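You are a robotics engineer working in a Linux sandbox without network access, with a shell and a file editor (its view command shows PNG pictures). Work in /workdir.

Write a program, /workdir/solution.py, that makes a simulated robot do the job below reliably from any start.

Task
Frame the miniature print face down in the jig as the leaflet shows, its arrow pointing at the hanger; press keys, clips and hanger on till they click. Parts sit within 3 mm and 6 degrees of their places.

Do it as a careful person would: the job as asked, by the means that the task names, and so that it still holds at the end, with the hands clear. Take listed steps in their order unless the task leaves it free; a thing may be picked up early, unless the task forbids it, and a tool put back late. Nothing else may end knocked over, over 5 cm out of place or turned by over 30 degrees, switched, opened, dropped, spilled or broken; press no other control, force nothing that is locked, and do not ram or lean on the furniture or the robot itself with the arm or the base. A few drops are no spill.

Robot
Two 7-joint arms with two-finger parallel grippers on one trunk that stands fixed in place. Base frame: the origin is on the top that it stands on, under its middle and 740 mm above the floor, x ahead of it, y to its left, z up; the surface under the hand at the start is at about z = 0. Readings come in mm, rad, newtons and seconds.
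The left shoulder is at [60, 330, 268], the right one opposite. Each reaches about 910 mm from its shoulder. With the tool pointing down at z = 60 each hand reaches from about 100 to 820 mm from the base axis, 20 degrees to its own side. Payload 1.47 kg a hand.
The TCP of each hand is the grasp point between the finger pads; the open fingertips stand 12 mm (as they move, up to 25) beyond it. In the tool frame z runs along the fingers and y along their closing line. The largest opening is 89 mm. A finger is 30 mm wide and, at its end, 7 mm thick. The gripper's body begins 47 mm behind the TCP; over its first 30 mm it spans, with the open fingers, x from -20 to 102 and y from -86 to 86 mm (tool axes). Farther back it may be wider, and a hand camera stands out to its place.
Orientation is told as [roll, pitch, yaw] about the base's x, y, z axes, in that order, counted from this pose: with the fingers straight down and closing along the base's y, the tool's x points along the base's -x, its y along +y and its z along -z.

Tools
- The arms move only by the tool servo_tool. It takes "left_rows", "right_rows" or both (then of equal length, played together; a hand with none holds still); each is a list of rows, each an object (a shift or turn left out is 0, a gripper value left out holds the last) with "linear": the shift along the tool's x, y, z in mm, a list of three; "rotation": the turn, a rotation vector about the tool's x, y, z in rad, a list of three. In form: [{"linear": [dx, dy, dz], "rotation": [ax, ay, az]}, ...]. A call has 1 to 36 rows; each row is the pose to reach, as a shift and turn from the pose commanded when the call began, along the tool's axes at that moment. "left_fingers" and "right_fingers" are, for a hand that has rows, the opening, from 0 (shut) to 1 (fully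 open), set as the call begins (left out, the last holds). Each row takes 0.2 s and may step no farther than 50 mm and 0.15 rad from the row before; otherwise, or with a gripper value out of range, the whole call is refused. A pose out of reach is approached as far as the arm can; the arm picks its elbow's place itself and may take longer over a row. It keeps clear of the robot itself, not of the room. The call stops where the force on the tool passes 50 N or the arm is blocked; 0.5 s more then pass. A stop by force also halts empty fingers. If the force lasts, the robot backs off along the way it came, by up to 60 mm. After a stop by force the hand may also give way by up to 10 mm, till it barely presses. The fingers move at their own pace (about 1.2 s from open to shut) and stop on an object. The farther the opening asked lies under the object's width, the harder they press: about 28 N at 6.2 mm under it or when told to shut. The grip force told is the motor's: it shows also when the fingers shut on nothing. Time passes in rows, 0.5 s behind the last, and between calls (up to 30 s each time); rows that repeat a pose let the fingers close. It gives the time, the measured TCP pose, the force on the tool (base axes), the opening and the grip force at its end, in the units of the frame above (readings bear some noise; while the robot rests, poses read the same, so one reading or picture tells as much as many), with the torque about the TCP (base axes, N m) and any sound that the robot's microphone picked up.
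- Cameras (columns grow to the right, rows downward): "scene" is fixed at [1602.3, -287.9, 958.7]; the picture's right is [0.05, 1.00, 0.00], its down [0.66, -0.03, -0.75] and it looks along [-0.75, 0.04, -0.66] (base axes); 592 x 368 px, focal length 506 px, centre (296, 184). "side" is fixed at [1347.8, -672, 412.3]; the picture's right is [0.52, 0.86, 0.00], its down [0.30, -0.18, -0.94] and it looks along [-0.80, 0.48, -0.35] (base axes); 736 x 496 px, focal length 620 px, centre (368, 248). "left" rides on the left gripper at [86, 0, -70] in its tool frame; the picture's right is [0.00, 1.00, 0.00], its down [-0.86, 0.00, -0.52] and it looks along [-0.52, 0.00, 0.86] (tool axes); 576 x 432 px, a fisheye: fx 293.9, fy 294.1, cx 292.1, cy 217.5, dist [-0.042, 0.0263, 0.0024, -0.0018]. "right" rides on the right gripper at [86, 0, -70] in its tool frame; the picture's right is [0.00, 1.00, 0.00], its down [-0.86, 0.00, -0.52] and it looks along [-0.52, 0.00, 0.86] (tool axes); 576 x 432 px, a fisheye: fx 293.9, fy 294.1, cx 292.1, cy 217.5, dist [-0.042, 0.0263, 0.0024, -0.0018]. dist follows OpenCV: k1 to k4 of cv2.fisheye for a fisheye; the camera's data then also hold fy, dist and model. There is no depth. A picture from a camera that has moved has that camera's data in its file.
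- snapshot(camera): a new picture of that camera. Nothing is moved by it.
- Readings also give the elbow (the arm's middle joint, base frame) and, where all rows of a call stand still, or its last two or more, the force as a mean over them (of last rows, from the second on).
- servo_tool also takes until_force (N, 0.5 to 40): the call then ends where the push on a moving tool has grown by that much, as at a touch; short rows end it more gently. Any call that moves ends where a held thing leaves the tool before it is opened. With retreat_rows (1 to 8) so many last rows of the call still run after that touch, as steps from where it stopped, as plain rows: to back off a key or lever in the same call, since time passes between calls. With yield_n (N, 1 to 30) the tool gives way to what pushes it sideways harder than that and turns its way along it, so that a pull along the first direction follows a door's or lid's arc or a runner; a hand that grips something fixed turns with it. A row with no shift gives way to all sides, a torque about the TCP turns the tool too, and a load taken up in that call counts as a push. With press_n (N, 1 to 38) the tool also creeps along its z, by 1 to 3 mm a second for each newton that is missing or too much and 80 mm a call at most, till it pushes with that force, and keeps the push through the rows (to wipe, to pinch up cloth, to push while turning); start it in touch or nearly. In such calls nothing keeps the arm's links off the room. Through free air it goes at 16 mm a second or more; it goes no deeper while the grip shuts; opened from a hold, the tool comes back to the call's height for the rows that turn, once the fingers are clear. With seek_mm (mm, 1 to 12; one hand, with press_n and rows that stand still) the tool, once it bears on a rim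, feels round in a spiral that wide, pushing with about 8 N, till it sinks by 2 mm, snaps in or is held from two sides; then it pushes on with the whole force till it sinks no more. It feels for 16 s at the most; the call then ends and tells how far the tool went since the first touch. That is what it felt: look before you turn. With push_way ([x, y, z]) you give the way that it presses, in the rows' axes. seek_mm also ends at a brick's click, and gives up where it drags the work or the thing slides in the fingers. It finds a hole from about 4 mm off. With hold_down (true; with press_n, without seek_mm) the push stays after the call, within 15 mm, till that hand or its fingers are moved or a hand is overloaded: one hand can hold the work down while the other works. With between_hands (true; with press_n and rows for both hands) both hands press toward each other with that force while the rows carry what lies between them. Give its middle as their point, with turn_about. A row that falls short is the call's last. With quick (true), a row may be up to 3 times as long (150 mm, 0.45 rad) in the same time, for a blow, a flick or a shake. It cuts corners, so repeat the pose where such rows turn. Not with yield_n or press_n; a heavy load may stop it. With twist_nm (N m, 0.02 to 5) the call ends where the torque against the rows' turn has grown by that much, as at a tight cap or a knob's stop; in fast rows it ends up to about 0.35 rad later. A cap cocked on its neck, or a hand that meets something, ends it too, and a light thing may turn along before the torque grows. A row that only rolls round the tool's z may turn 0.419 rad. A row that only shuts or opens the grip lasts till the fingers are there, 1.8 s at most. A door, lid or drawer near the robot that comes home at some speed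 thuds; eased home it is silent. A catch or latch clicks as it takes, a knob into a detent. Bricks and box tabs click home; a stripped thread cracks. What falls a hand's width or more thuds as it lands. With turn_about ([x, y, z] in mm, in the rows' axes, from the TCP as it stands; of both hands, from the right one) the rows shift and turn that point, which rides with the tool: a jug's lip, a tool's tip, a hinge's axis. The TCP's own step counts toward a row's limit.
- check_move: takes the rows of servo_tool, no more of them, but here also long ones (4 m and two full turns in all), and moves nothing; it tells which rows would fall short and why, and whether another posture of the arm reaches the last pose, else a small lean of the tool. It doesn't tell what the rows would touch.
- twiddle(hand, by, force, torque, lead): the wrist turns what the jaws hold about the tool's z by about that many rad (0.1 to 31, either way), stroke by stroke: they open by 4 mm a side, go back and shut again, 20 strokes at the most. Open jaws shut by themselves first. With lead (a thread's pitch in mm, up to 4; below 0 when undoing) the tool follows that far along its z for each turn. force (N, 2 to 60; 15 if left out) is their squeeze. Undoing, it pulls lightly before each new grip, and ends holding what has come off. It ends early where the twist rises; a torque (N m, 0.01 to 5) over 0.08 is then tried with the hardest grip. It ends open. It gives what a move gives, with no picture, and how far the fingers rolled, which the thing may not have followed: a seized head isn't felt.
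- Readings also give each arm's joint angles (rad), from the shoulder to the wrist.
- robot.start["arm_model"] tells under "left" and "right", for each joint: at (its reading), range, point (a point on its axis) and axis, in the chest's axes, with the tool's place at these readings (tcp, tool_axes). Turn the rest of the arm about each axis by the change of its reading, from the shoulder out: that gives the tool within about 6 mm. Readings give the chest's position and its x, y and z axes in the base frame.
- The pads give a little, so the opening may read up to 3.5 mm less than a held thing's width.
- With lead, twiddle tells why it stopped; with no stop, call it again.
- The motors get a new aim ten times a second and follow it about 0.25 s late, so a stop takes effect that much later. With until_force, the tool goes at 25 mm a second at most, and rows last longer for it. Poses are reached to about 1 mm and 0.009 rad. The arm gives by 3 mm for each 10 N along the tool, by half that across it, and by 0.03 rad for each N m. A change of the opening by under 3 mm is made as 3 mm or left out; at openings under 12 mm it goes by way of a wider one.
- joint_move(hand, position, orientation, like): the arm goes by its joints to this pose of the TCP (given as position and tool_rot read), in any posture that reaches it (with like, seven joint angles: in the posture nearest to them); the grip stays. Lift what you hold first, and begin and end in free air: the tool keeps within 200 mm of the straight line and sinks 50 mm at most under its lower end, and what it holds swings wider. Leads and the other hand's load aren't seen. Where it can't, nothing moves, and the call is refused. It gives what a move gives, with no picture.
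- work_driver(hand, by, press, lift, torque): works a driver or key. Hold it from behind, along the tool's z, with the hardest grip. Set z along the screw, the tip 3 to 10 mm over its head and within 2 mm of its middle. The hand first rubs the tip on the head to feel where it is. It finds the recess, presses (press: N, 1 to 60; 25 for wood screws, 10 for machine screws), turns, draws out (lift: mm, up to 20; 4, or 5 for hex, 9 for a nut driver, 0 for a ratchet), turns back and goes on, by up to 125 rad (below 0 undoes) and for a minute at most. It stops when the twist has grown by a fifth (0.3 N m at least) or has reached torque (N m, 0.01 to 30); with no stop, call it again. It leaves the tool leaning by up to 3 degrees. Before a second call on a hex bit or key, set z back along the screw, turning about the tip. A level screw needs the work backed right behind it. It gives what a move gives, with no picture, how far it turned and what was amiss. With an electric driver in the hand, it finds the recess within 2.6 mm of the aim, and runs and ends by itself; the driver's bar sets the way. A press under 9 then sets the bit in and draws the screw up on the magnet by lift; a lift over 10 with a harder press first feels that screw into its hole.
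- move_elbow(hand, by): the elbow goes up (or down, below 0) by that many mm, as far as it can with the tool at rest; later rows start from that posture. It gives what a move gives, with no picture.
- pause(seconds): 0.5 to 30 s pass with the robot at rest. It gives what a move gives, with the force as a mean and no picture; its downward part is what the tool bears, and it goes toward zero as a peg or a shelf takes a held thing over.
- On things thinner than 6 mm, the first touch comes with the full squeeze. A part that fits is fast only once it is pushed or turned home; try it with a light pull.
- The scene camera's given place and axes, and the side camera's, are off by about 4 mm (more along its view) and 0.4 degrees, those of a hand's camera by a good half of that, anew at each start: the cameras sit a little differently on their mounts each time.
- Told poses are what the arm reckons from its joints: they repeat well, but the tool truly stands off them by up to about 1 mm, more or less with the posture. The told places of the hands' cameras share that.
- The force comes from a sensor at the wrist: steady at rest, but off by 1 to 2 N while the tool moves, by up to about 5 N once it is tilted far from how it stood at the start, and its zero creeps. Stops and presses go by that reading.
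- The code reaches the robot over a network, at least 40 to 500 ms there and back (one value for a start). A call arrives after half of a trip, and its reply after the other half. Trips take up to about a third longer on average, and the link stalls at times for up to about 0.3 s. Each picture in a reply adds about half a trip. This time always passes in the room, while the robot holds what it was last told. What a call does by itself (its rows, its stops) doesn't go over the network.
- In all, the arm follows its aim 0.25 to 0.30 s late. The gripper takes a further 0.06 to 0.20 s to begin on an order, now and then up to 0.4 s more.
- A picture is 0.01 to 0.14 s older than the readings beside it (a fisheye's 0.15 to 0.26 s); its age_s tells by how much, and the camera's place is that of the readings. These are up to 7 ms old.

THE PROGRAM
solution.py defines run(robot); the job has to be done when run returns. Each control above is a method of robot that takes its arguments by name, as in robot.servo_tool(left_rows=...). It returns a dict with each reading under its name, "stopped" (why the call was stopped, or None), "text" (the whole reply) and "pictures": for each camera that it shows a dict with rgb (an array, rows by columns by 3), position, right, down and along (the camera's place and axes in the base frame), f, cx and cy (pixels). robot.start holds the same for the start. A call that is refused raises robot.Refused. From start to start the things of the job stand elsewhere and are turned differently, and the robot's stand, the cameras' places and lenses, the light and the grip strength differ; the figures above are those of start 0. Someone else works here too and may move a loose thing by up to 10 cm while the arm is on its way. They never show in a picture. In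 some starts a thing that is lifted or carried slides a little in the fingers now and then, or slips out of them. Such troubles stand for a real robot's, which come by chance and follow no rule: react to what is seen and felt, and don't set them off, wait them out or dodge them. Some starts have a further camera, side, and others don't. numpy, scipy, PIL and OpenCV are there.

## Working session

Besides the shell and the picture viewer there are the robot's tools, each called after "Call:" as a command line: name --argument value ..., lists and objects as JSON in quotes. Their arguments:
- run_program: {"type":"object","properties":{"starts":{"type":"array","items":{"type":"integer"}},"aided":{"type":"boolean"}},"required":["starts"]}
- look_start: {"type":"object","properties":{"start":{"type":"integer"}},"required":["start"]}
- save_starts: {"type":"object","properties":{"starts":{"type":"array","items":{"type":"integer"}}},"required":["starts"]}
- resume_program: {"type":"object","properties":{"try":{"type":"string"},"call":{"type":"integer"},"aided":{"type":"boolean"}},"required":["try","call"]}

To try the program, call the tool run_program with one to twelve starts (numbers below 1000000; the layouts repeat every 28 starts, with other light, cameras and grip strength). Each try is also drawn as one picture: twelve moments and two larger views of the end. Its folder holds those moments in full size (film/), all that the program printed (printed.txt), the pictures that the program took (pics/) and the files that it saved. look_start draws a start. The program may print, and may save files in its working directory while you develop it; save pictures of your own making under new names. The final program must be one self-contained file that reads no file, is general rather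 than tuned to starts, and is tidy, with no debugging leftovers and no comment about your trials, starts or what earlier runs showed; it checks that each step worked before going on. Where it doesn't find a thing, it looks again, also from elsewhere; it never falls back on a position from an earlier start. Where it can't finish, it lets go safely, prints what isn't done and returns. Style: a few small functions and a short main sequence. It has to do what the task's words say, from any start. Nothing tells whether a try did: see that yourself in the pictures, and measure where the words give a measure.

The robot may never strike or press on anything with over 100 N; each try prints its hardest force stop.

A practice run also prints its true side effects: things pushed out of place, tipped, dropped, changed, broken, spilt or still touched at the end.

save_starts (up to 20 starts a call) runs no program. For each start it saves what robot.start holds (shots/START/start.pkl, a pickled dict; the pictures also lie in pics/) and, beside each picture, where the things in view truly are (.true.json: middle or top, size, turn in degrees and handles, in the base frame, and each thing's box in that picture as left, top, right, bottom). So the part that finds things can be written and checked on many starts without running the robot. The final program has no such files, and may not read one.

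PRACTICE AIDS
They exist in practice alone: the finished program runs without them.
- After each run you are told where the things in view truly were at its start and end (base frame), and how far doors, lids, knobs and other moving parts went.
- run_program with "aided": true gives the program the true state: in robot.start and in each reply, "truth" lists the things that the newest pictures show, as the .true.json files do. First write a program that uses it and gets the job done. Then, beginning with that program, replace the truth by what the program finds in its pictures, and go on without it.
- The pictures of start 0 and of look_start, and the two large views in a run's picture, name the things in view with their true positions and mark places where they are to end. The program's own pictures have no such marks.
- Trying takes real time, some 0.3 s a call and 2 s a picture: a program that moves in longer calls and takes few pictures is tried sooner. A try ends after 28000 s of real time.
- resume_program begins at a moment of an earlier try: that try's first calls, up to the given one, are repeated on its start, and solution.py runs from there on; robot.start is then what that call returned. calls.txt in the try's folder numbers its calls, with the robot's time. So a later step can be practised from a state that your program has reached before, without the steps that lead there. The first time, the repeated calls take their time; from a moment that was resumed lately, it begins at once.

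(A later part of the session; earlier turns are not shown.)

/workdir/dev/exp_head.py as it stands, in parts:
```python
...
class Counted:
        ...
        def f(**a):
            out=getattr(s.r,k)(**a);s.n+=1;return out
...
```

```bash
cd /workdir/dev; cat p8_steps.py p9_main.py exp_head.py e_steps.py mkexp.py data.py sheet.py
```

```text
# ---------------------------------------------------------------- fitting parts

FRAME_TOP = BOARD_Z + PLATE_H + RAIL_H


def look_at_held(held, view):
    """Where the held part is in a picture. It may have slid or turned in the fingers."""
    kind = held.part.kind
    spread = np.array([4, 1.5, 0.4, 0, 0.02, 0.2 if kind is CLIP else 0.015])
    axes = abs(held.in_hand[:3, :3].T)
    found = fit([view], kind.shape, view.hand @ held.in_hand, np.r_[axes @ spread[:3], axes @ spread[3:]])
    if found.support < 0.45:
        raise Trouble("the %s has slipped in the fingers" % kind.name)
    return found


def line_up(bench, held, seats, gap):
    """Brings the held part over the handiest seat, by pictures that show it together with the frame. Returns that seat."""
    arm, kind, origin = held.arm, held.part.kind, bench.jig
    if kind in RAILS + (KEY,):
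        guide = merged(bench.frame_parts(RAILS if kind is KEY else RAILS + (PLATE,)), origin)
    else:
        guide = merged([Part(Kind("frame", FRAME, None), origin @ pose(z=PLATE_H))], origin)
    seat = min(seats, key=lambda seat: awkwardness(arm, held.hand_for(origin @ seat)))
    arm.travel(held.hand_for(raised(origin @ seat, gap)))
    for tries_left in (3, 2, 1, 0):
        held.check()
        view = arm.look()
        part = look_at_held(held, view)
        base = fit([view], guide, origin, (2.5, 2.5, 0.5, 0, 0, 0.012), [(kind.shape, part.place)])
        origin = base.place
        miss = six_of(inv(raised(origin @ seat, gap)) @ part.place)
        print('  line', '%.2f/%d %.2f/%d' % (part.support, part.count, base.support, base.count), 'inhand', six_of(inv(view.hand @ held.in_hand) @ part.place) * [1, 1, 1, 57, 57, 57],
              'base', six_of(inv(bench.jig) @ origin)[[0, 1, 2, 5]] * [1, 1, 1, 57], 'miss', miss * [1, 1, 1, 57, 57, 57])
        if base.support < 0.5:
            raise Trouble("the frame is not as it was left")
        if not tries_left or max(abs(miss[0]), abs(miss[1]) + abs(miss[5]) * kind.shape.radius / 2) < 0.4:
            break
        arm.correct(raised(origin @ seat, gap) @ inv(part.place) @ view.hand)
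    held.in_hand = inv(view.hand) @ part.place
    return origin @ seat


def back_off(arm, opening=FULL_OPEN):
    """Raises the empty hand straight up from the frame."""
    arm.glide(pose(*arm.goal[:2, 3], FRAME_TOP + 55, yaw_of(arm.goal)))
    arm.glide(raised(arm.goal, 15), opening=opening, hold=7)


def inspect(bench, kind, seat):
    """Backs off and looks at a part in its seat. Returns how far it is off."""
    back_off(bench.right)
    others = [(other.kind.shape, other.place) for other in bench.frame_parts(RAILS)]
    found = fit([bench.right.look()], kind.shape, seat, (3, 3, 1, 0.02, 0.02, 3 / kind.shape.radius), others)
    miss = six_of(inv(seat) @ found.place)
    print('  result', kind.name, '%.2f/%d' % (found.support, found.count), miss * [1, 1, 1, 57, 57, 57])
    if found.support < 0.5:
        raise Trouble("the %s is not in its place" % kind.name)
    return miss


def slide_on(held, seat):
    """Lowers a key into its pocket, or a clip or the hanger onto the pins, feeling round where it meets a rim."""
    arm = held.arm
    lowest = max(arm.hand[2, 3] - held.height_over(seat), FRAME_TOP + tip_depth(held.width))
    arm.touch_down(arm.hand[2, 3] - lowest + 1)
    print('  down', arm.hand[2, 3] - lowest, six_of(inv(seat) @ arm.hand @ held.in_hand)[:2])
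    if arm.hand[2, 3] > lowest + 2.2:
        arm.press(6)
    if arm.hand[2, 3] > lowest + 2.2:
        arm.glide(arm.goal, hold=5, press_n=8, seek_mm=3)
        print('  seek', arm.hand[2, 3] - lowest, six_of(inv(seat) @ arm.hand @ held.in_hand)[:2], arm.stopped)
        arm.press(6)
    if arm.hand[2, 3] > lowest + 2.2:
        raise Trouble("the %s doesn't go into its place" % held.part.kind.name)


def press_home(held, seat):
    """Puts a key, a clip or the hanger on, lets go and presses it home with the shut fingertips."""
    arm, kind, clicks = held.arm, held.part.kind, held.arm.clicks
    slide_on(held, seat)
    held.release()
    top = pose(*seat[:2, 3], seat[2, 3] + kind.shape.height + tip_depth(0), yaw_of(arm.goal))
    for _ in range(2):
        if arm.clicks > clicks:
            return
        arm.shift(z=top[2, 3] + 14 - arm.hand[2, 3])
        arm.glide(raised(top, 14), opening=0, hold=4)
        arm.touch_down(16)
        print('  top', (arm.hand - top)[:3, 3])
        arm.press(14, 22, 30, 38, 38)
    if arm.clicks == clicks:
        raise Trouble("the %s didn't click" % kind.name)


def lies_flat(arm, kind, seat):
    """Feels with the open fingers whether both ends of a sheet lie at its depth in the frame."""
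    top = seat[2, 3] + kind.shape.prisms[0][2] + tip_depth(FULL_OPEN)
    probes = [pose(*seat[:2, 3], top, yaw_of(seat) + turn) for turn in (np.pi / 2, -np.pi / 2)]
    probe = min(probes, key=lambda hand: awkwardness(arm, hand))
    back_off(arm)
    arm.travel(raised(probe, FRAME_TOP + 10 - seat[2, 3]), floor=FRAME_TOP + 15)
    arm.touch_down(arm.hand[2, 3] - top + 3)
    print('  probe', arm.hand[2, 3] - top)
    gap = arm.hand[2, 3] - top
    back_off(arm)
    if gap < -1.3:
        raise Trouble("the %s is not in the frame" % kind.name)
    return gap < 1.5


def tuck_in(arm, seat):
    """Wipes along the frame's back toward the opening from all four sides, for a sheet that hangs on its rim."""
    arm.set_opening(0)
    for x, y, way in ((22, 28, np.pi / 2), (-22, -28, -np.pi / 2), (60.5, -20, 0), (-60.5, 20, np.pi)):
        rim = pose(*apply(seat, (x, y, 0))[:2], FRAME_TOP + tip_depth(0), yaw_of(seat) + way)
        hand = min((pose(yaw=np.pi / 2), pose(yaw=-np.pi / 2)), key=lambda hand: awkwardness(arm, rim @ hand))
        arm.travel(rim @ pose(7 + 14, 0, 14) @ hand, floor=FRAME_TOP + 20)
        arm.touch_down(16)
        arm.shift(*(rim[:3, 0] * -15.5), speed=15, until_force=8, hold=1)
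        arm.shift(z=20)


def either_way(seat):
    return [seat, seat @ pose(yaw=np.pi)]


def take_for(bench, kind, seats):
    return take(bench, bench.right, kind, [bench.jig @ seat for seat in seats], fitting_grips(kind))


def fit_rail(bench, kind, seat):
    """Lowers the rail past its neighbours' mitres, then between the jig's corners."""
    held = take_for(bench, kind, [seat])
    arm, goal = held.arm, line_up(bench, held, [seat], RAIL_H + 5)
    arm.glide(held.hand_for(goal @ pose(0, -2, RAIL_H + 3)))
    arm.touch_down(10)
    for x, y in ((0, 0.9), (1.3, 1.3), (-1.3, 1.3), (0, 2.2), (2.4, 1.3), (-2.4, 1.3)):
        arm.glide(held.hand_for(goal @ pose(x, y, 11)), speed=60, hold=1)
        arm.touch_down(12.5)
        print('  lower', x, y, held.height_over(goal), six_of(inv(goal) @ arm.hand @ held.in_hand)[:2])
        if held.height_over(goal) < 2:
            break
    else:
        raise Trouble("the rail doesn't go into the jig")
    arm.glide(held.hand_for(goal @ pose(0, -0.5)), speed=20, hold=1)
    held.release()
    if abs(inspect(bench, kind, goal)[:3]).max() > 2.2:
        raise Trouble("the rail lies askew")


def fit_key(bench, kind, seat):
    held = take_for(bench, kind, either_way(seat))
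    press_home(held, line_up(bench, held, either_way(seat), kind.shape.height + 4))
    back_off(bench.right)


def fit_on_pins(bench, kind, seat):
    seats = [seat] if kind is CLIP else either_way(seat)
    held = take_for(bench, kind, seats)
    goal = line_up(bench, held, seats, 10)
    press_home(held, goal)
    inspect(bench, kind, goal)


def meeting_place(bench):
    """Where the hands can meet with most room: the print stands upright there, its face toward the left hand."""
    places = [pose(x, y, z, turn) @ frame((0, 0, 0), np.c_[(0, 0, 1), (1, 0, 0), (0, 1, 0)])
              for x, y, z, turn in product((380, 440), (0, 60), (170, 220), (0, -0.4))]
    return max(places, key=lambda place: min(bench.left.room(place @ GIVING.hand), bench.right.room(place @ OVER @ TAKING.hand),
                                             bench.right.room(place @ OVER @ raised(TAKING.hand, 70))))


GIVING, TAKING = grip_at(20, 0, -3.5, 55), grip_at(-20, 0, -1.2, 55)
OVER, HANGING = pose(z=2, roll=np.pi), pose(pitch=np.pi / 2)


def swing_up(arm, hand):
    """Goes to a pose with the fingers level, by way of one with the fingers down."""
    arm.travel(hand @ pose(z=40) @ HANGING)
    arm.glide(hand, hold=2)
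    print('  swung', arm.joints, arm.clearance(arm.joints), six_of(inv(hand) @ arm.hand))


def turn_print_over(bench):
    """The left hand lifts the print and offers its back to the right hand."""
    left, right = bench.left, bench.right
    right.travel(bench.jig @ pose(80, -130, 150, np.pi / 2))
    given = take(bench, left, PRINT, (), [GIVING, Grip(pose(yaw=np.pi) @ GIVING.hand, 55)])
    if given.in_hand[0, 0] < 0:
        given.in_hand = given.in_hand @ pose(yaw=np.pi)
    place = meeting_place(bench)
    print('  meet', place[:3, 3])
    swing_up(left, given.hand_for(place))
    given.check()
    place = place @ OVER
    swing_up(right, place @ raised(TAKING.hand, 70))
    for gap in (30, 0):
        seen = fit([right.look()], PRINT.shape, place, (6, 5, 5, 0.03, 0.03, 0.03))
        print('  offered %.2f' % seen.support, six_of(inv(place) @ seen.place) * [1, 1, 1, 57, 57, 57])
        if seen.support < 0.45:
            raise Trouble("the print is not in the left hand")
        place = seen.place
        right.glide(place @ raised(TAKING.hand, gap), speed=50, opening=67, hold=3)
    shut_on(right, PRINT, 55)
    held = Held(right, given.part, inv(right.hand) @ place, 55)
    held.check()
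    given.release(7)
    left.glide(left.goal @ pose(z=70))
    left.glide(left.goal @ pose(z=60) @ HANGING)
    left.travel(LEFT_PARK, floor=100)
    right.glide(right.goal @ HANGING)
    print('  after', left.joints, right.joints)
    return held


def fit_sheet(bench, kind, seat):
    seats = either_way(seat)
    held = turn_print_over(bench) if kind is PRINT else take_for(bench, kind, seats)
    if kind in (PRINT, BACKING):
        view = held.arm.look()
        held.in_hand, seats = inv(view.hand) @ top_end(kind, view, view.hand @ held.in_hand), [seat]
    arm, goal = held.arm, line_up(bench, held, seats, FRAME_TOP - BOARD_Z - seat[2, 3] + 4)
    arm.touch_down(arm.hand[2, 3] - tip_depth(held.width) - FRAME_TOP + 1)
    print('  lower', arm.hand[2, 3] - tip_depth(held.width) - FRAME_TOP, six_of(inv(goal) @ arm.hand @ held.in_hand)[:2])
    held.release(3)
    for _ in range(2):
        if lies_flat(arm, kind, goal):
            return
        arm.look()
        tuck_in(arm, goal)
    if not lies_flat(arm, kind, goal):
        raise Trouble("the %s hangs on the frame's rim" % kind.name)


STEPS = ([(fit_rail, kind, seat) for kind, seat in RAIL_SEATS] + [(fit_key, KEY, seat) for seat in KEY_SEATS]
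         + [(fit_sheet, kind, seat) for kind, seat in SHEET_SEATS.items()]
         + [(fit_on_pins, CLIP, seat) for seat in CLIP_SEATS] + [(fit_on_pins, HANGER, HANGER_SEAT)])


# ---------------------------------------------------------------- the job

TRIES_PER_STEP = 5


def let_go(bench):
    """Frees both hands: what they still hold is laid on the board."""
    for arm in (bench.left, bench.right):
        if tilt_of(arm.hand) > 1.2:
            arm.glide(arm.goal @ pose(z=60) @ HANGING)
        arm.shift(z=max(0, 110 - arm.hand[2, 3]))
        if arm.held and arm.held.still_held():
            put_down(bench, arm.held)
        arm.load, arm.held = FINGERTIPS, None
        arm.set_opening(FULL_OPEN)
    if apart(bench.left.hand, LEFT_PARK) > 20:
        bench.left.travel(LEFT_PARK, floor=100)


def do_step(bench, action, kind, seat):
    """Fits one part. After a mishap it frees the hands, looks over the board and tries again."""
    for attempt in range(TRIES_PER_STEP):
        try:
            if attempt:
                let_go(bench)
                bench.survey()
            action(bench, kind, seat)
            bench.fitted.append(Part(kind, bench.jig @ seat))
            return True
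        except (Trouble, bench.right.robot.Refused) as trouble:
            print("TROUBLE %s: %s" % (kind.name, trouble), bench.right.robot.n)
            bench.right.look()
    return False

import pickle,copy,traceback
np.set_printoptions(precision=2,suppress=True,linewidth=200)
_note=Arm._note
def _n2(s,r):
    _note(s,r)
    x=[l[:110] for l in s.text.split('\n') if not l.startswith(('time_s','left_','right_','chest','right joints','left joints','stopped in row','hardest','stops so','the right tool went'))]
    if x and r is not s.robot.start: print('   !!',x)
Arm._note=_n2
class Counted:
    def __init__(s,r,n=0): s.r,s.n,s.start,s.Refused=r,n,r.start,r.Refused
    def __getattr__(s,k):
        def f(**a):
            out=getattr(s.r,k)(**a);s.n+=1;return out
        return f
def dump(b,name):
    arms={a.side:{k:v for k,v in vars(a).items() if k not in('robot','held')} for a in(b.right,b.left)}
    pickle.dump(dict(jig=b.jig,arms=arms,call=b.right.robot.n,loose=[(p.kind.name,p.place) for p in b.loose],fitted=[(p.kind.name,p.place) for p in b.fitted]),open(name+'.pkl','wb'))
def restore(robot,d):
    K={k.name:k for k in list(KIT)+[PLATE]};b=Bench.__new__(Bench);b.surveys=1;b.jig=np.array(d['jig'])
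    for s in('right','left'):
        a=Arm.__new__(Arm);a.clicks=0;vars(a).update(copy.deepcopy(d['arms'][s]));a.robot=robot;a.held=None;setattr(b,s,a)
    b.loose=[Part(K[n],np.array(p)) for n,p in d['loose']];b.fitted=[Part(K[n],np.array(p)) for n,p in d['fitted']];return b
def run(robot):
    robot=Counted(robot,STATE['call'] if STATE else 0)
    if STATE: b=restore(robot,STATE)
    else: b=Bench(robot)
    if not STATE or RESURVEY: b.survey()
    try:
        while len(b.fitted)<=min(len(STEPS),LAST+1):
            n=len(b.fitted)-1;dump(b,'s%d'%n);print('STEP',n,STEPS[n][1].name,'call',robot.n)
            if not do_step(b,*STEPS[n]): break
        dump(b,'s%d'%(len(b.fitted)-1))
    except Exception as e: print('CRASH',traceback.format_exc())
    print('\n'*1500,'DONE',len(b.fitted)-1)
import sys,pickle,base64,subprocess,glob,numpy as np
# usage: mkexp.py body.py [run:step] [NAME=value ...]
subprocess.run(['sh','/workdir/dev/mk.sh'],cwd='/workdir/dev')
s=open('/workdir/dev/sol.py').read()+open('/workdir/dev/exp_head.py').read()+'STATE=None;RESURVEY=0;LAST=99\n'
for a in sys.argv[2:]:
    if '=' in a: s+=a+'\n';continue
    r,n=a.split(':');d=sorted(glob.glob('/workdir/runs/%s*'%r))[-1];st=pickle.load(open(d+'/s%s.pkl'%n,'rb'));print('resume',d.split('/')[-1],'at call',st['call'])
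    s+='import base64\nSTATE=pickle.loads(base64.b64decode(%r))\n'%base64.b64encode(pickle.dumps(st))
open('/workdir/solution.py','w').write(s+open(sys.argv[1]).read())
from sol import *
from lib import load_pic,save
import pickle,glob,json,time,sys
np.set_printoptions(precision=2,suppress=True,linewidth=200)
S=np.array([1,1,1,57.3,57.3,57.3])
def rundir(p): return sorted(glob.glob('/workdir/runs/%s*'%p))[-1]
def pics(d,cam='right'):
    return [f for f in sorted(glob.glob(d+'/pics/*_%s.png'%cam),key=lambda f:int(f.split('/')[-1].split('_')[0])) if '/000_' not in f]
def truth(s):
    T={}
    for f in glob.glob(f'/workdir/shots/{s%28}/pics/*.true.json'):
        for t in json.load(open(f))['things']: T[(t['name'],tuple(t['centre']))]=t
    return list(T.values())
K={k.name:k for k in list(KIT)+[PLATE]}
def state(d,n=0):
    st=pickle.load(open(d+'/s%d.pkl'%n,'rb'));b=Bench.__new__(Bench);b.jig=st['jig']
    b.loose=[Part(K[n],p) for n,p in st['loose']];b.fitted=[Part(K[n],p) for n,p in st['fitted']];b.st=st;return b
def view(d,b,f,opening=89,side='right'):
    a=b.st['arms'][side];return View(load_pic(f),a['mount'],opening,np.mean(a['offsets'],0))
def load(p,a=4,z=14):
    d=rundir(p)
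    if glob.glob(d+'/cal.pkl'):
        jig,leaflet,mount=pickle.load(open(d+'/cal.pkl','rb'));b=Bench.__new__(Bench);b.jig=jig;b.loose=[];b.fitted=[Part(PLATE,jig)]
        return b,[View(load_pic(f),mount,89) for f in pics(d)[a:z]]
    b=state(d);return b,[view(d,b,f) for f in pics(d)[a:z]]
def draw(v,shape,place,im=None,k=3,col=(255,0,0)):
    if im is None: im=cv2.resize(v.rgb.astype(np.uint8),None,fx=k,fy=k,interpolation=cv2.INTER_CUBIC)
    e=shape.seen_edges(apply(inv(place),v.place[:3,3]))
    for p in v.project(apply(place,e[:,:3])): cv2.circle(im,tuple(int(x) for x in (p+.5)*k),1,col,-1)
    return im
def crop(v,im,point,r,k=3):
    c=(v.project(np.array([point]))[0]*k).astype(int);return cv2.getRectSubPix(im,(2*r,2*r),(float(c[0]),float(c[1])))
def show(ims,cols=4):
    while len(ims)%cols: ims.append(ims[0]*0)
    cv2.imwrite('/tmp/a.png',np.vstack([np.hstack(ims[i:i+cols]) for i in range(0,len(ims),cols)])[...,::-1])
def arms(b):
    import copy
    for s in('right','left'):
        a=Arm.__new__(Arm);vars(a).update(copy.deepcopy(b.st['arms'][s]));a.held=None;setattr(b,s,a)
    return b
import sys,glob,cv2,numpy as np
# usage: sheet.py rundir first last [cols] [scale]
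d=sorted(glob.glob('/workdir/runs/%s*'%sys.argv[1]))[-1]
fs=[f for f in sorted(glob.glob(d+'/pics/*.png'),key=lambda f:(int(f.split('/')[-1].split('_')[0]),f)) if '/000_' not in f]
a,b=int(sys.argv[2]),int(sys.argv[3]);c=int(sys.argv[4]) if len(sys.argv)>4 else 4;k=float(sys.argv[5]) if len(sys.argv)>5 else .75
ims=[]
for i,f in list(enumerate(fs))[a:b]:
    im=cv2.resize(cv2.imread(f),(int(576*k),int(432*k)),interpolation=cv2.INTER_AREA);cv2.putText(im,'%d %s'%(i,f.split('/')[-1][:-4]),(3,14),0,.5,(0,0,255),2);ims.append(im)
while len(ims)%c: ims.append(ims[0]*0)
cv2.imwrite('/tmp/a.png',np.vstack([np.hstack(ims[i:i+c]) for i in range(0,len(ims),c)]));print(d,len(fs))
```

```bash
cd /workdir; grep -v '^\s*$' runs/023_start13/printed.txt | cut -c1-220 | tail -70; ls runs/023_start13 runs/023_start13/pics | head -150 | tr '\n' ' '
```

```text
   !! ['heard: snap']
  press 14 [ 448.1 -284.    65.2] [-1.7 -0.2 15.4]
STEP 8 pane call 304
  pick pane support 0.85 [-0.09 -0.6  -0.18 -0.  ] cost 0.0 tilt 0.0 width 55 twist 0.019
  grip 55.2 17.8 [0.27 0.05 0.28] twist 0.017
  line 0.94/165 0.92/276 inhand [-0.06 -0.11  0.    0.    0.04  0.18] base [ 0.34  0.03  1.1  -0.08] miss [ 0.5   0.65 -0.83  0.2  -0.05  0.39]
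  line 0.98/165 0.91/263 inhand [-0.03 -0.04 -0.16  0.    0.33  0.28] base [ 0.08  0.19  1.09 -0.01] miss [-0.13  0.15  0.49  0.22  0.3  -0.02]
  lower 0.20000000000000284 [0.01 0.25]
  probe -1.294229287895007
STEP 9 mat call 328
  pick mat support 0.95 [ 0.16 -0.27 -0.02 -0.  ] cost 2.1 tilt 0.0 width 55 twist -0.435
  grip 54.8 18.2 [0.37 0.06 0.52] twist -0.394
  line 0.82/402 0.94/264 inhand [-0.38 -0.12  0.17 -0.    0.07  0.02] base [0.28 0.25 0.97 0.01] miss [-0.26  0.02 -1.22 -0.07  0.25 -0.14]
  lower -0.09999999999999432 [-0.31  0.24]
  probe -0.8693700497417183
STEP 10 print call 350
  pick backing support 0.88 [ 0.9   4.19 -0.29  0.05] cost 2.2 tilt 0.0 width 55 twist -0.021
  grip 54.8 27.5 [-0.17 -0.11  0.31] twist -0.026
  put down [  1. 135.] 8.598573582069346
survey backi:0.60 hange:0.55 clip:0.59 clip:0.55 clip:0.53 clip:0.43 block:0.72 block:0.66 block:0.61 block:0.60 block:0.59 block:0.50
  pick backing support 0.78 [-0.73 -0.   -0.35 -0.  ] cost 0.0 tilt 0.0 width 55 twist -0.003
  grip 54.8 27.6 [ 0.55 -0.63 -0.32] twist -0.007
  put down [  1. 135.] 8.933111688826862
survey backi:0.61 hange:0.62 clip:0.58 clip:0.55 clip:0.55 clip:0.47 block:0.63 block:0.63 block:0.62 block:0.61 block:0.61 block:0.49
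  pick backing support 0.84 [ 0.1   0.18 -0.38  0.  ] cost 0.0 tilt 0.0 width 55 twist 0.112
  grip 54.8 27.1 [-0.34  0.02  0.04] twist 0.014
  put down [  1. 135.] 8.783427976527033
survey backi:0.56 hange:0.58 clip:0.54 clip:0.54 clip:0.53 clip:0.47 block:0.71 block:0.64 block:0.63 block:0.59 block:0.58 block:0.56
  pick backing support 0.89 [-0.45  0.21 -0.26  0.  ] cost 0.0 tilt 0.0 width 55 twist -0.037
  grip 54.8 26.8 [ 0.19  0.27 -0.03] twist -0.037
  put down [  1. 135.] 8.993117658114976
survey backi:0.59 hange:0.57 clip:0.57 clip:0.55 clip:0.52 clip:0.52 block:0.62 block:0.62 block:0.60 block:0.60 block:0.60 block:0.46
TROUBLE print: no print can be got at 533
survey backi:0.60 hange:0.54 clip:0.56 clip:0.52 clip:0.50 clip:0.40 block:0.73 block:0.66 block:0.63 block:0.59 block:0.58 block:0.46
  pick backing support 0.87 [-0.22  0.56 -0.34 -0.  ] cost 0.0 tilt 0.0 width 55 twist -0.089
  grip 54.8 27.2 [-0.04 -0.25  0.32] twist -0.009
  put down [  1. 135.] 8.608703631168275
survey backi:0.58 hange:0.61 clip:0.60 clip:0.56 clip:0.54 clip:0.49 block:0.69 block:0.68 block:0.65 block:0.64 block:0.56 block:0.55
  pick backing support 0.85 [ 0.1  -0.18 -0.45  0.  ] cost 0.0 tilt 0.0 width 55 twist 0.122
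  grip 54.8 26.9 [-0.05  0.14 -0.24] twist 0.002
  put down [  1. 135.] 8.533734123926997
survey backi:0.56 hange:0.52 clip:0.56 clip:0.55 clip:0.50 clip:0.46 block:0.64 block:0.61 block:0.58 block:0.58 block:0.56 block:0.56
  pick backing support 0.78 [-1.15  0.15 -0.23 -0.  ] cost 0.0 tilt 0.0 width 55 twist -0.03
  grip 54.8 26.9 [-0.08  0.01 -0.03] twist -0.03
  put down [  1. 135.] 8.141131322486217
survey backi:0.62 hange:0.60 clip:0.57 clip:0.54 clip:0.53 clip:0.47 block:0.64 block:0.60 block:0.59 block:0.59 block:0.57 block:0.46
  pick backing support 0.84 [ 0.15 -0.06 -0.38  0.  ] cost 0.0 tilt 0.0 width 55 twist 0.009
  grip 54.8 27.1 [ 0.05  0.22 -0.38] twist 0.005
  put down [  1. 135.] 8.856923568555285
survey backi:0.58 hange:0.54 clip:0.62 clip:0.51 clip:0.48 clip:0.46 block:0.72 block:0.71 block:0.66 block:0.59 block:0.59 block:0.45
TROUBLE print: no print can be got at 752
survey backi:0.63 hange:0.61 clip:0.60 clip:0.56 clip:0.52 clip:0.50 block:0.69 block:0.67 block:0.65 block:0.60 block:0.57 block:0.56
  pick backing support 0.89 [ 0.1   0.15 -0.41  0.  ] cost 0.0 tilt 0.0 width 55 twist -0.11
  grip 54.8 27.3 [-0.52  0.06  0.02] twist -0.005
  put down [  1. 135.] 8.921001951224923
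survey backi:0.56 hange:0.57 clip:0.55 clip:0.54 clip:0.54 clip:0.49 block:0.68 block:0.63 block:0.61 block:0.61 block:0.57 block:0.54
  pick backing support 0.86 [-0.52 -0.05 -0.39  0.  ] cost 0.0 tilt 0.0 width 55 twist -0.037
  grip 54.8 27.2 [ 0.11  0.06 -0.12] twist -0.037
  put down [  1. 135.] 8.30295688372274
survey backi:0.61 hange:0.58 clip:0.56 clip:0.55 clip:0.54 clip:0.50 block:0.63 block:0.61 block:0.59 block:0.57 block:0.56 block:0.48
  pick backing support 0.84 [ 0.33  0.45 -0.36  0.  ] cost 0.0 tilt 0.0 width 55 twist 0.031
  grip 54.8 27.9 [ 0.5  -0.2  -0.43] twist 0.026
  put down [  1. 135.] 9.591544849702835
survey backi:0.59 hange:0.46 clip:0.59 clip:0.55 clip:0.48 clip:0.44 block:0.70 block:0.68 block:0.65 block:0.64 block:0.62 block:0.50
  pick backing support 0.89 [-0.3   0.08 -0.55 -0.  ] cost 0.0 tilt 0.0 width 55 twist 0.026
  grip 54.8 26.9 [-0.24  0.29  0.08] twist 0.023
  put down [  1. 135.] 8.720584782443076
survey backi:0.62 hange:0.57 clip:0.58 clip:0.55 clip:0.52 clip:0.48 block:0.67 block:0.67 block:0.65 block:0.62 block:0.53 block:0.52
TROUBLE print: no print can be got at 971
 DONE 10
runs/023_start13: calls.txt film film.png pics printed.txt s0.pkl s1.pkl s10.pkl s2.pkl s3.pkl s4.pkl s5.pkl s6.pkl s7.pkl s8.pkl s9.pkl solution.py  runs/023_start13/pics: 000_left.json 000_left.png 000_right.json 000_right.png 000_scene.json 000_scene.png 000_side.json 000_side.png 007_right.json 007_right.png 010_right.json 010_right.png 014_right.json 014_right.png 018_right.json 018_right.png 023_right.json 023_right.png 026_right.json 026_right.png 030_right.json 030_right.png 034_right.json 034_right.png 038_right.json 038_right.png 041_right.json 041_right.png 045_right.json 045_right.png 049_right.json 049_right.png 053_right.json 053_right.png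 056_right.json 056_right.png 062_right.json 062_right.png 072_right.json 072_right.png 076_right.json 076_right.png 079_right.json 079_right.png 090_right.json 090_right.png 096_right.json 096_right.png 1009_right.json 1009_right.png 1012_right.json 1012_right.png 1015_right.json 1015_right.png 1018_right.json 1018_right.png 1021_right.json 1021_right.png 1024_right.json 1024_right.png 1027_right.json 1027_right.png 1030_right.json 1030_right.png 1033_right.json 1033_right.png 1036_right.json 1036_right.png 1037_right.json 1037_right.png 116_right.json 116_right.png 126_right.json 126_right.png 129_right.json 129_right.png 141_right.json 141_right.png 146_right.json 146_right.png 155_right.json 155_right.png 158_right.json 158_right.png 168_right.json 168_right.png 174_right.json 174_right.png 192_right.json 192_right.png 200_right.json 200_right.png 204_right.json 204_right.png 213_right.json 213_right.png 218_right.json 218_right.png 226_right.json 226_right.png 230_right.json 230_right.png 246_right.json 246_right.png 255_right.json 255_right.png 258_right.json 258_right.png 274_right.json 274_right.png 283_right.json 283_right.png 286_right.json 286_right.png 289_right.json 289_right.png 306_right.json 306_right.png 322_right.json 322_right.png 331_right.json 331_right.png 334_right.json 334_right.png 337_right.json 337_right.png 353_right.json 353_right.png 361_right.json 361_right.png 
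```

View /workdir/start0/pics/000_scene.png

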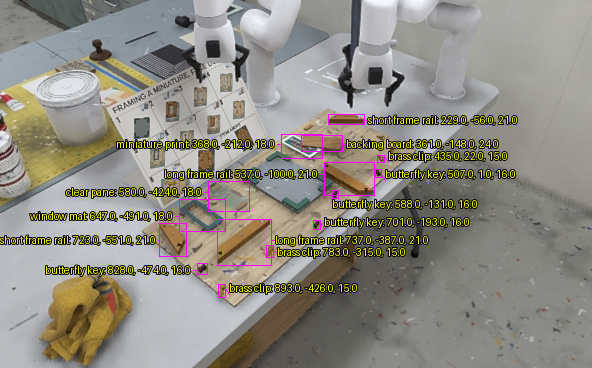

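```bash
cd /workdir; python3 - <<'E'
import glob
d='runs/023_start13'
fs=[f for f in sorted(glob.glob(d+'/pics/*.png'),key=lambda f:(int(f.split('/')[-1].split('_')[0]),f)) if '/000_' not in f]
print([(i,f.split('/')[-1][:4]) for i,f in enumerate(fs)][40:70])
E
python3 dev/sheet.py 023_start13 4 14 4 0.7; cp /tmp/a.png /tmp/b.png; python3 dev/sheet.py 023_start13 46 58 4 0.7
```

```text
[(40, '283_'), (41, '286_'), (42, '289_'), (43, '306_'), (44, '322_'), (45, '331_'), (46, '334_'), (47, '337_'), (48, '353_'), (49, '361_'), (50, '365_'), (51, '379_'), (52, '388_'), (53, '404_'), (54, '418_'), (55, '422_'), (56, '425_'), (57, '428_'), (58, '431_'), (59, '434_'), (60, '437_'), (61, '440_'), (62, '443_'), (63, '446_'), (64, '451_'), (65, '465_'), (66, '468_'), (67, '471_'), (68, '475_'), (69, '478_')]
/workdir/runs/023_start13 208
/workdir/runs/023_start13 208
```

View /tmp/b.png

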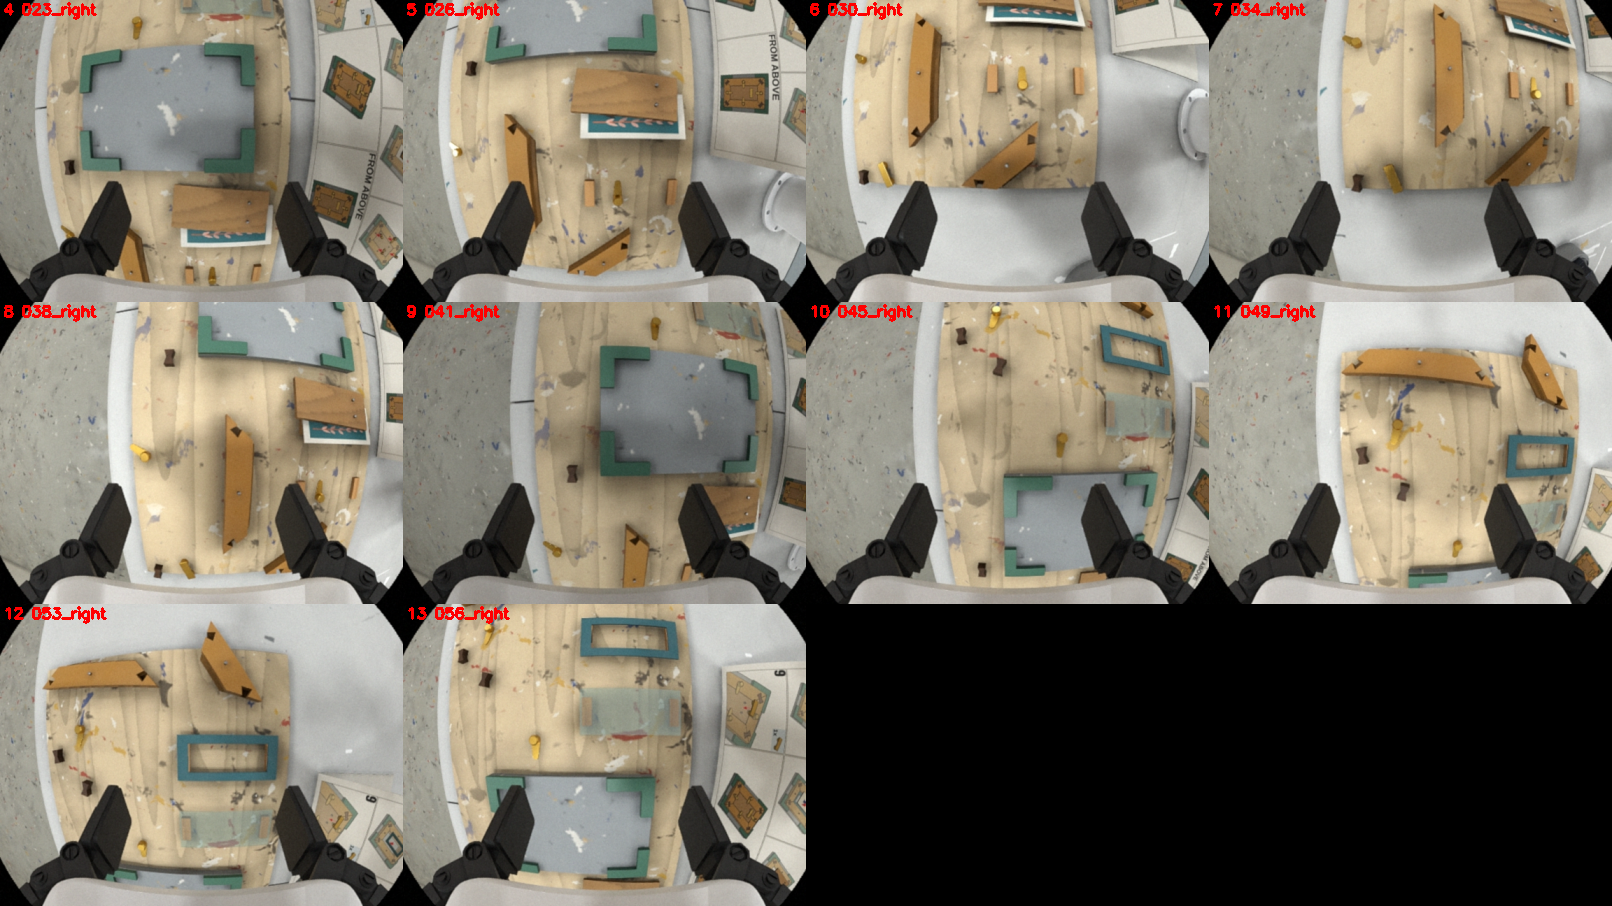

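View /tmp/a.png

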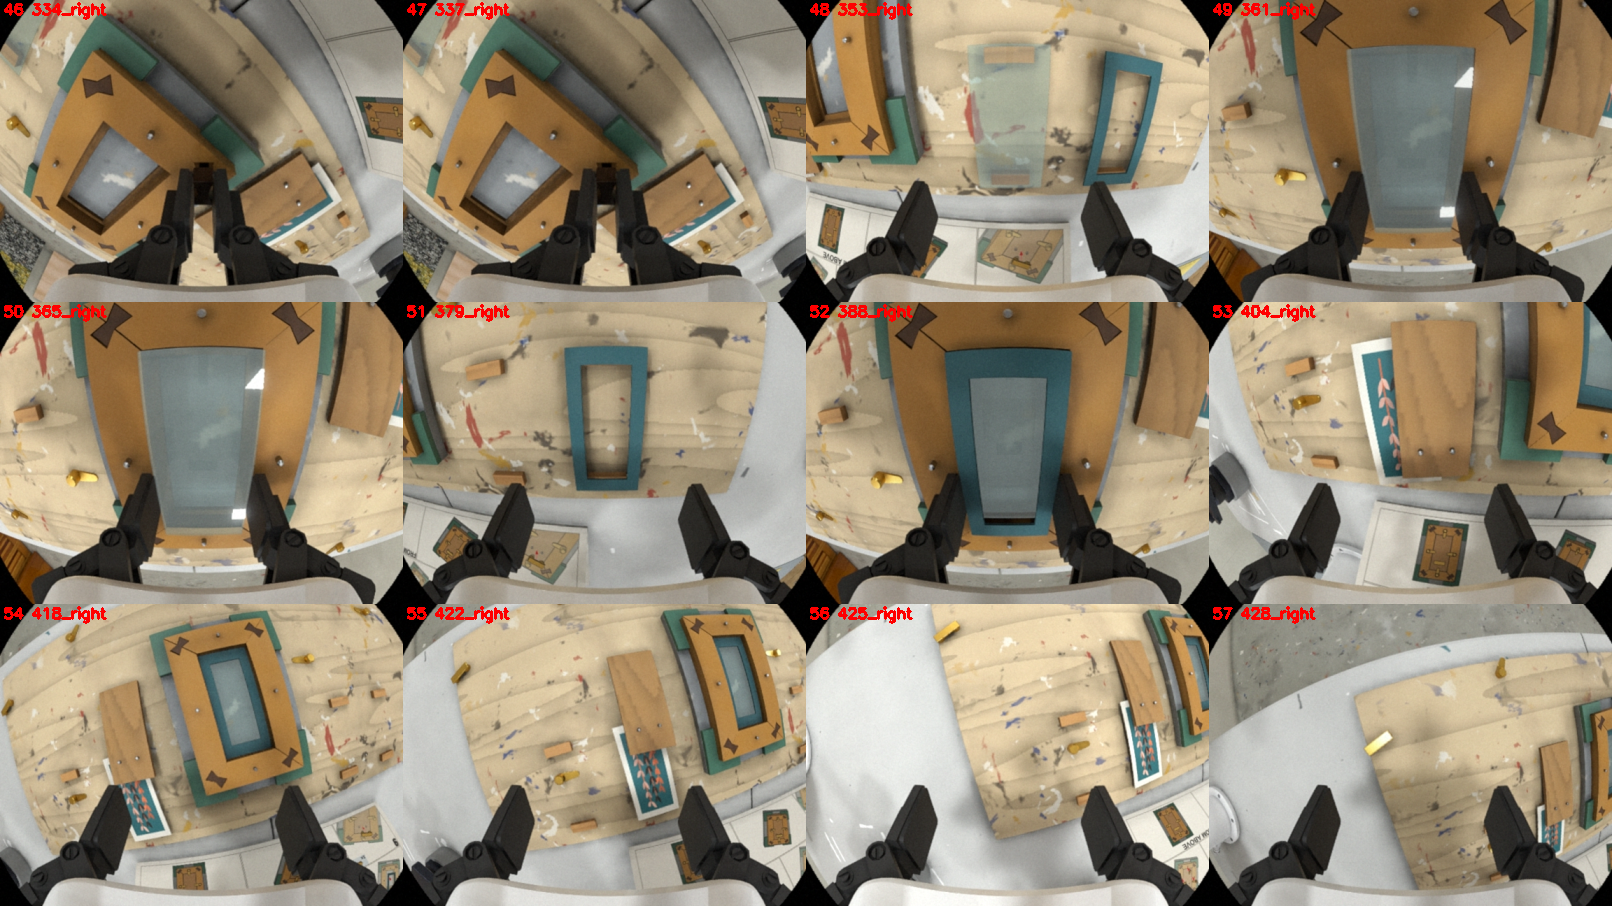

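```bash
cd /workdir; grep -v '^\s*$' runs/023_start2/printed.txt | cut -c1-200 | head -50; echo ...; grep -v '^\s*$' runs/023_start2/printed.txt | cut -c1-200 | tail -32; echo; grep -v '^\s*$' runs/023_start7/printed.txt | cut -c1-200 | head -26
```

```text
survey long :0.63 long :0.62 short:0.56 short:0.49 backi:0.56 mat:0.75 print:0.54 pane:0.54 hange:0.71 clip:0.66 clip:0.62 clip:0.60 clip:0.57 key:0.55 key:0.54 key:0.53 key:0.53
STEP 0 long rail call 46
  pick long rail support 0.92 [ 0.4   0.19  0.23 -0.  ] cost 0.0 tilt 0.0 width 30 twist 0.098
  grip 29.9 26.9 [ 0.31 -0.17 -0.23] twist 0.024
  line 0.60/264 0.91/216 inhand [-0.08  0.25 -0.26 -0.    0.97  0.03] base [ 0.04  0.02  0.21 -0.01] miss [ 0.59  0.58 -0.47 -0.05  0.88  0.2 ]
  line 0.61/263 0.90/219 inhand [-0.1   0.26 -0.2   0.    1.01  0.03] base [ 0.16  0.02 -0.01  0.01] miss [ 0.13  0.1   0.66 -0.2   0.27  0.17]
  lower 0 0.9 4.039533706603073 [-0.36  1.  ]
  lower 1.3 1.3 10.742146599572038 [1.26 1.5 ]
  lower -1.3 1.3 4.640770819034152 [-1.14  1.28]
  lower 0 2.2 4.541217019514583 [-0.29  2.2 ]
  lower 2.4 1.3 10.242146599572038 [2.39 0.93]
  lower -2.4 1.3 10.840770819034155 [-1.99  0.86]
TROUBLE long rail: the rail doesn't go into the jig 75
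  put down [ 91. 270.] 4.033992826987117
survey long :0.59 long :0.59 short:0.53 backi:0.58 mat:0.76 print:0.55 pane:0.55 hange:0.64 clip:0.60 clip:0.58 clip:0.58 clip:0.55 key:0.56 key:0.56 key:0.55 key:0.55
  pick long rail support 0.96 [ 0.11 -0.28  0.17 -0.  ] cost 0.0 tilt 0.0 width 30 twist 0.054
  grip 29.9 26.8 [-0.19  0.    0.13] twist 0.009
TROUBLE long rail: the long rail is not in the fingers 125
survey long :0.62 long :0.59 short:0.55 short:0.45 backi:0.56 mat:0.73 print:0.54 pane:0.54 hange:0.69 clip:0.62 clip:0.59 clip:0.55 clip:0.55 key:0.57 key:0.51 key:0.49 key:0.48
  pick long rail support 0.95 [-0.16  0.49  0.19 -0.  ] cost 0.0 tilt 0.0 width 30 twist 0.019
  grip 29.9 27.5 [-0.13  0.26  0.11] twist 0.023
  line 0.90/257 0.90/211 inhand [-0.14 -0.2   0.25  0.   -0.1   0.  ] base [-0.03 -0.07  0.12  0.01] miss [-0.56  0.17  0.22 -0.09  0.09  0.12]
  line 0.89/257 0.87/213 inhand [-0.13 -0.2   0.26  0.   -0.12  0.  ] base [ 0.07 -0.17  0.37  0.02] miss [-0.35 -0.19 -0.2  -0.13  0.03  0.13]
  lower 0 0.9 6.382669075815542 [0.18 0.44]
  lower 1.3 1.3 6.981989870447492 [1.38 0.94]
  lower -1.3 1.3 0.18226037501371195 [-0.6   1.43]
  result long rail 0.93/340 [ 0.09  0.31  0.12 -0.03 -0.13 -0.03]
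STEP 1 long rail call 189
  pick long rail support 0.96 [-0.85 -0.07  0.32  0.  ] cost 2.8 tilt 0.7 width 30 twist -0.785
  grip 29.9 26.7 [0.21 0.08 0.14] twist -0.714
  put down [121. 255.] 3.507870313783755
  pick long rail support 0.96 [ 0.53  0.19  0.17 -0.01] cost 0.0 tilt 0.0 width 30 twist 0.033
  grip 29.9 27.1 [-0.58  0.07  0.23] twist 0.033
  line 0.91/257 0.88/519 inhand [-0.45 -0.22  0.27  0.   -0.11  0.1 ] base [-0.03 -0.46  0.56  0.02] miss [-0.13 -0.64 -0.29 -0.14 -0.28  0.28]
  line 0.91/257 0.93/519 inhand [-0.45 -0.22  0.27  0.   -0.12  0.1 ] base [ 0.31  0.27  0.78 -0.01] miss [ 0.15  1.07  0.05  0.09 -0.12  0.07]
  line 0.91/257 0.94/511 inhand [-0.46 -0.21  0.27  0.   -0.12  0.09] base [-0.03 -0.12  1.11  0.01] miss [-0.38 -0.29 -0.47  0.09 -0.12  0.05]
  lower 0 0.9 -0.5661225591807693 [0.44 0.81]
  result long rail 0.91/339 [ 0.24 -0.38 -0.47 -0.16 -0.27  0.04]
STEP 2 short rail call 232
  pick short rail support 0.90 [ 0.09  0.46  0.35 -0.  ] cost 0.0 tilt 0.0 width 30 twist 0.084
  grip 29.9 27.1 [-0.15 -0.3  -0.15] twist 0.091
  line 0.90/168 0.90/743 inhand [ 0.22 -0.16  0.19  0.   -0.06  0.03] base [-0.23  0.15  0.4   0.13] miss [ 0.15  0.06 -0.15 -0.18 -0.04 -0.19]
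  lower 0 0.9 -0.1511719178540858 [0.18 0.72]
  result short rail 0.90/199 [-0.25 -0.4   0.15  0.1  -0.21 -0.13]
STEP 3 short rail call 253
  pick short rail support 0.98 [-0.42  0.64  0.15 -0.  ] cost 14.4 tilt 0.9 width 4 twist -0.291
  grip 4.1 25.2 [-0.19  0.25  0.39] twist -0.122
  put down [106. 240.] -0.14520914112689098
  pick short rail support 0.89 [ 0.28 -0.31  0.2   0.01] cost 0.0 tilt 0.0 width 30 twist -0.019
  grip 29.9 27.2 [ 0.08  0.24 -0.1 ] twist -0.012
...
  line 0.91/402 0.94/264 inhand [ 0.43  0.14  0.06 -0.    0.07  0.09] base [ 0.09 -0.36  0.89 -0.12] miss [ 0.78 -0.16 -0.22  0.27  0.23  0.09]
  line 0.90/402 0.94/266 inhand [-0.24  0.13  0.2  -0.   -0.27  0.07] base [-0.09 -0.3   0.68 -0.06] miss [-0.64  0.12  0.54 -0.15 -0.37  0.07]
  lower 0.09999999999999432 [-1.01  0.05]
  probe -0.5815909950262963
STEP 10 print call 477
  pick print support 0.92 [ 0.98  1.12  4.61 -0.  ] cost 0.0 tilt 0.0 width 55 twist -0.021
  grip 54.8 17.8 [-0.1 -0.1 -0.3] twist -0.019
  meet [380.   0. 170.]
  swung [ 0.79  0.19 -0.58  2.6   1.81  1.58 -2.75] 74.18679801271895 [ 0.04 -0.07  0.6  -0.   -0.    0.  ]
  swung [ 0.61  0.36 -0.63  2.58  1.64  1.77 -2.87] 33.59949973496319 [-0.1 -0.6 -0.1  0.  -0.  -0. ]
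  offered 0.89 [-1.63 -1.26 -0.5   0.    0.46  0.79]
  offered 0.93 [ 0.49 -0.44  0.29 -0.07 -0.33  0.01]
  after [ 0.02 -0.65 -0.01  2.32 -0.01  1.47 -1.87] [ 0.89  0.02 -0.11  2.26 -0.02  0.85 -0.79]
  top end print 0.0 0.2731707317073171
  line 1.00/163 0.91/263 inhand [-0.25 -0.19  0.76 -0.    0.13  0.1 ] base [ 0.22 -0.28  0.99 -0.06] miss [ 0.2  -0.78 -0.1   0.13 -0.08 -0.04]
  line 1.00/163 0.92/264 inhand [-0.25 -0.2   0.76 -0.    0.13  0.1 ] base [ 0.25 -0.26  0.88 -0.06] miss [ 0.11 -0.2   0.52  0.12 -0.09 -0.03]
  lower 0.09999999999999432 [-0.05  0.04]
  probe -0.8768608018480677
STEP 11 backing call 521
  pick backing support 0.77 [-0.24 -0.39 -0.69  0.01] cost 0.0 tilt 0.0 width 55 twist 0.483
  grip 54.8 27.0 [0.1  0.3  0.09] twist 0.529
  top end backing 0.2116001 0.64449215
  line 0.91/171 0.92/269 inhand [ 0.22 -0.2  -0.68  0.    0.31 -0.07] base [ 0.17  0.    0.51 -0.11] miss [ 0.57 -0.3  -0.91  0.08  0.11 -0.13]
  line 0.92/171 0.94/268 inhand [ 0.39 -0.19 -0.66  0.    0.35 -0.03] base [-0.13  0.1   0.72 -0.03] miss [-0.12 -0.23 -0.39  0.1   0.24 -0.11]
  lower 0.20000000000000284 [-0.66  0.56]
  probe -1.5205960301581385
TROUBLE backing: the backing is not in the frame 545
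survey hange:0.36 clip:0.61 clip:0.61 clip:0.60 clip:0.54 block:0.73 block:0.69 block:0.68 block:0.68 block:0.67 block:0.65 block:0.61 block:0.53
TROUBLE backing: no backing is in sight and free 582
survey hange:0.68 clip:0.63 clip:0.61 clip:0.59 clip:0.56 block:0.69 block:0.69 block:0.67 block:0.66 block:0.63 block:0.59 block:0.56 block:0.52
TROUBLE backing: no backing is in sight and free 619
 DONE 11

survey long :0.64 long :0.58 short:0.56 short:0.54 backi:0.54 mat:0.72 print:0.51 pane:0.52 hange:0.57 clip:0.62 clip:0.58 clip:0.56 clip:0.46 key:0.61 key:0.55 key:0.55 key:0.53 block:0.32
STEP 0 long rail call 45
  pick long rail support 0.92 [-0.18 -0.1   0.24 -0.  ] cost 0.0 tilt 0.0 width 30 twist 0.276
  grip 30.1 27.3 [ 0.17 -0.45 -0.14] twist 0.267
  line 0.89/256 0.90/211 inhand [-0.05 -0.08  0.24  0.   -0.07  0.01] base [-0.18 -0.44  0.18  0.05] miss [ 0.13 -0.36 -0.16  0.08 -0.08  0.11]
  line 0.88/256 0.90/213 inhand [-0.05 -0.08  0.25  0.   -0.05  0.01] base [-0.03 -0.16  0.16  0.09] miss [-0.41 -0.14  0.32  0.1  -0.05  0.1 ]
  line 0.89/256 0.91/213 inhand [-0.05 -0.08  0.25  0.   -0.06  0.02] base [-0.1  -0.04  0.3   0.1 ] miss [-0.41 -0.   -0.33  0.12 -0.06  0.1 ]
  line 0.87/256 0.91/214 inhand [-0.06 -0.09  0.26  0.   -0.05  0.03] base [ 0.06 -0.22  0.23  0.11] miss [-0.46  0.23  0.46  0.09 -0.05  0.13]
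  lower 0 0.9 0.4685367148320161 [0.08 0.28]
  result long rail 0.91/338 [-0.09  0.02  0.17  0.02 -0.07 -0.12]
STEP 1 long rail call 75
  pick long rail support 0.96 [0.09 0.59 0.34 0.  ] cost 0.0 tilt 0.0 width 30 twist 0.033
TROUBLE long rail: the fingers met something beside the long rail 81
survey long :0.60 short:0.55 short:0.54 backi:0.53 mat:0.78 print:0.48 pane:0.49 hange:0.54 clip:0.59 clip:0.57 clip:0.56 clip:0.56 key:0.58 key:0.54 key:0.54 key:0.52 block:0.31
  pick long rail support 0.95 [ 0.68 -0.08  0.32 -0.  ] cost 0.0 tilt 0.0 width 30 twist -0.471
  grip 30.1 26.5 [-0.17 -0.16  0.38] twist -0.44
  line 0.89/257 0.86/489 inhand [ 0.1   0.    0.38  0.    0.1  -0.07] base [-0.16 -0.15  0.55 -0.06] miss [ 0.61 -0.41  0.16  0.16  0.11 -0.05]
  line 0.89/257 0.89/488 inhand [ 0.09 -0.    0.37  0.    0.12 -0.06] base [ 0.16  0.21  0.79 -0.09] miss [ 0.73  0.4  -0.63  0.17  0.09  0.27]
  line 0.89/257 0.90/489 inhand [ 0.1   0.    0.38  0.    0.11 -0.07] base [ 0.19  0.21  1.06 -0.14] miss [ 0.14 -0.11 -0.44  0.15  0.06  0.07]
  lower 0 0.9 5.338690926667809 [-0.23  0.54]
  lower 1.3 1.3 -0.6615722236459618 [1.05 1.32]
  result long rail 0.89/338 [-0.41 -0.64 -0.21 -0.11  0.    0.19]
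STEP 2 short rail call 146
  pick short rail support 0.92 [ 0.12 -0.83  0.31  0.  ] cost 0.0 tilt 0.0 width 30 twist -0.494
  grip 30.1 27.4 [ 0.1  -0.24 -0.01] twist -0.468
  line 0.85/167 0.78/759 inhand [ 0.1  -0.01  0.29  0.    0.19  0.02] base [0.37 0.47 0.14 0.05] miss [-0.24  0.55  0.21  0.21  0.02 -0.09]
```

```bash
cd /workdir; python3 dev/sheet.py 023_start2 14 18 2 1.2; cp /tmp/a.png /tmp/b.png; sed -n 46,80p runs/023_start2/calls.txt | cut -c1-200; sed -n 76,90p runs/023_start7/calls.txt | cut -c1-200;  python3 dev/sheet.py 023_start7 19 23 2 1.0
```

```text
/workdir/runs/023_start2 111
46 63.5 s snapshot
47 87.0 s joint_move
48 88.2 s servo_tool
49 89.8 s servo_tool
50 89.8 s snapshot
51 91.5 s servo_tool
52 93.3 s servo_tool
53 95.3 s servo_tool
54 96.7 s servo_tool
55 97.5 s servo_tool
56 100.2 s joint_move
57 102.2 s servo_tool
58 102.2 s snapshot
59 103.2 s servo_tool
60 104.4 s servo_tool
61 104.5 s snapshot
62 105.4 s servo_tool
63 107.0 s servo_tool
64 108.0 s servo_tool
65 109.5 s servo_tool
66 110.5 s servo_tool
67 111.6 s servo_tool
68 112.5 s servo_tool
69 114.0 s servo_tool
70 115.0 s servo_tool
71 116.5 s servo_tool
72 117.5 s servo_tool
73 118.5 s servo_tool
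74 119.5 s servo_tool
75 120.7 s servo_tool
76 120.7 s snapshot
77 121.5 s servo_tool
78 122.7 s servo_tool
79 123.7 s servo_tool
80 127.0 s joint_move
76 117.1 s joint_move
77 118.3 s servo_tool
78 119.9 s servo_tool
79 119.9 s snapshot
80 121.6 s servo_tool
81 123.3 s servo_tool
82 123.3 s snapshot
83 124.2 s servo_tool
84 125.3 s servo_tool
85 126.3 s servo_tool
86 128.9 s servo_tool
87 130.1 s servo_tool
88 132.8 s joint_move
89 133.9 s servo_tool
90 134.0 s snapshot
/workdir/runs/023_start7 96
```

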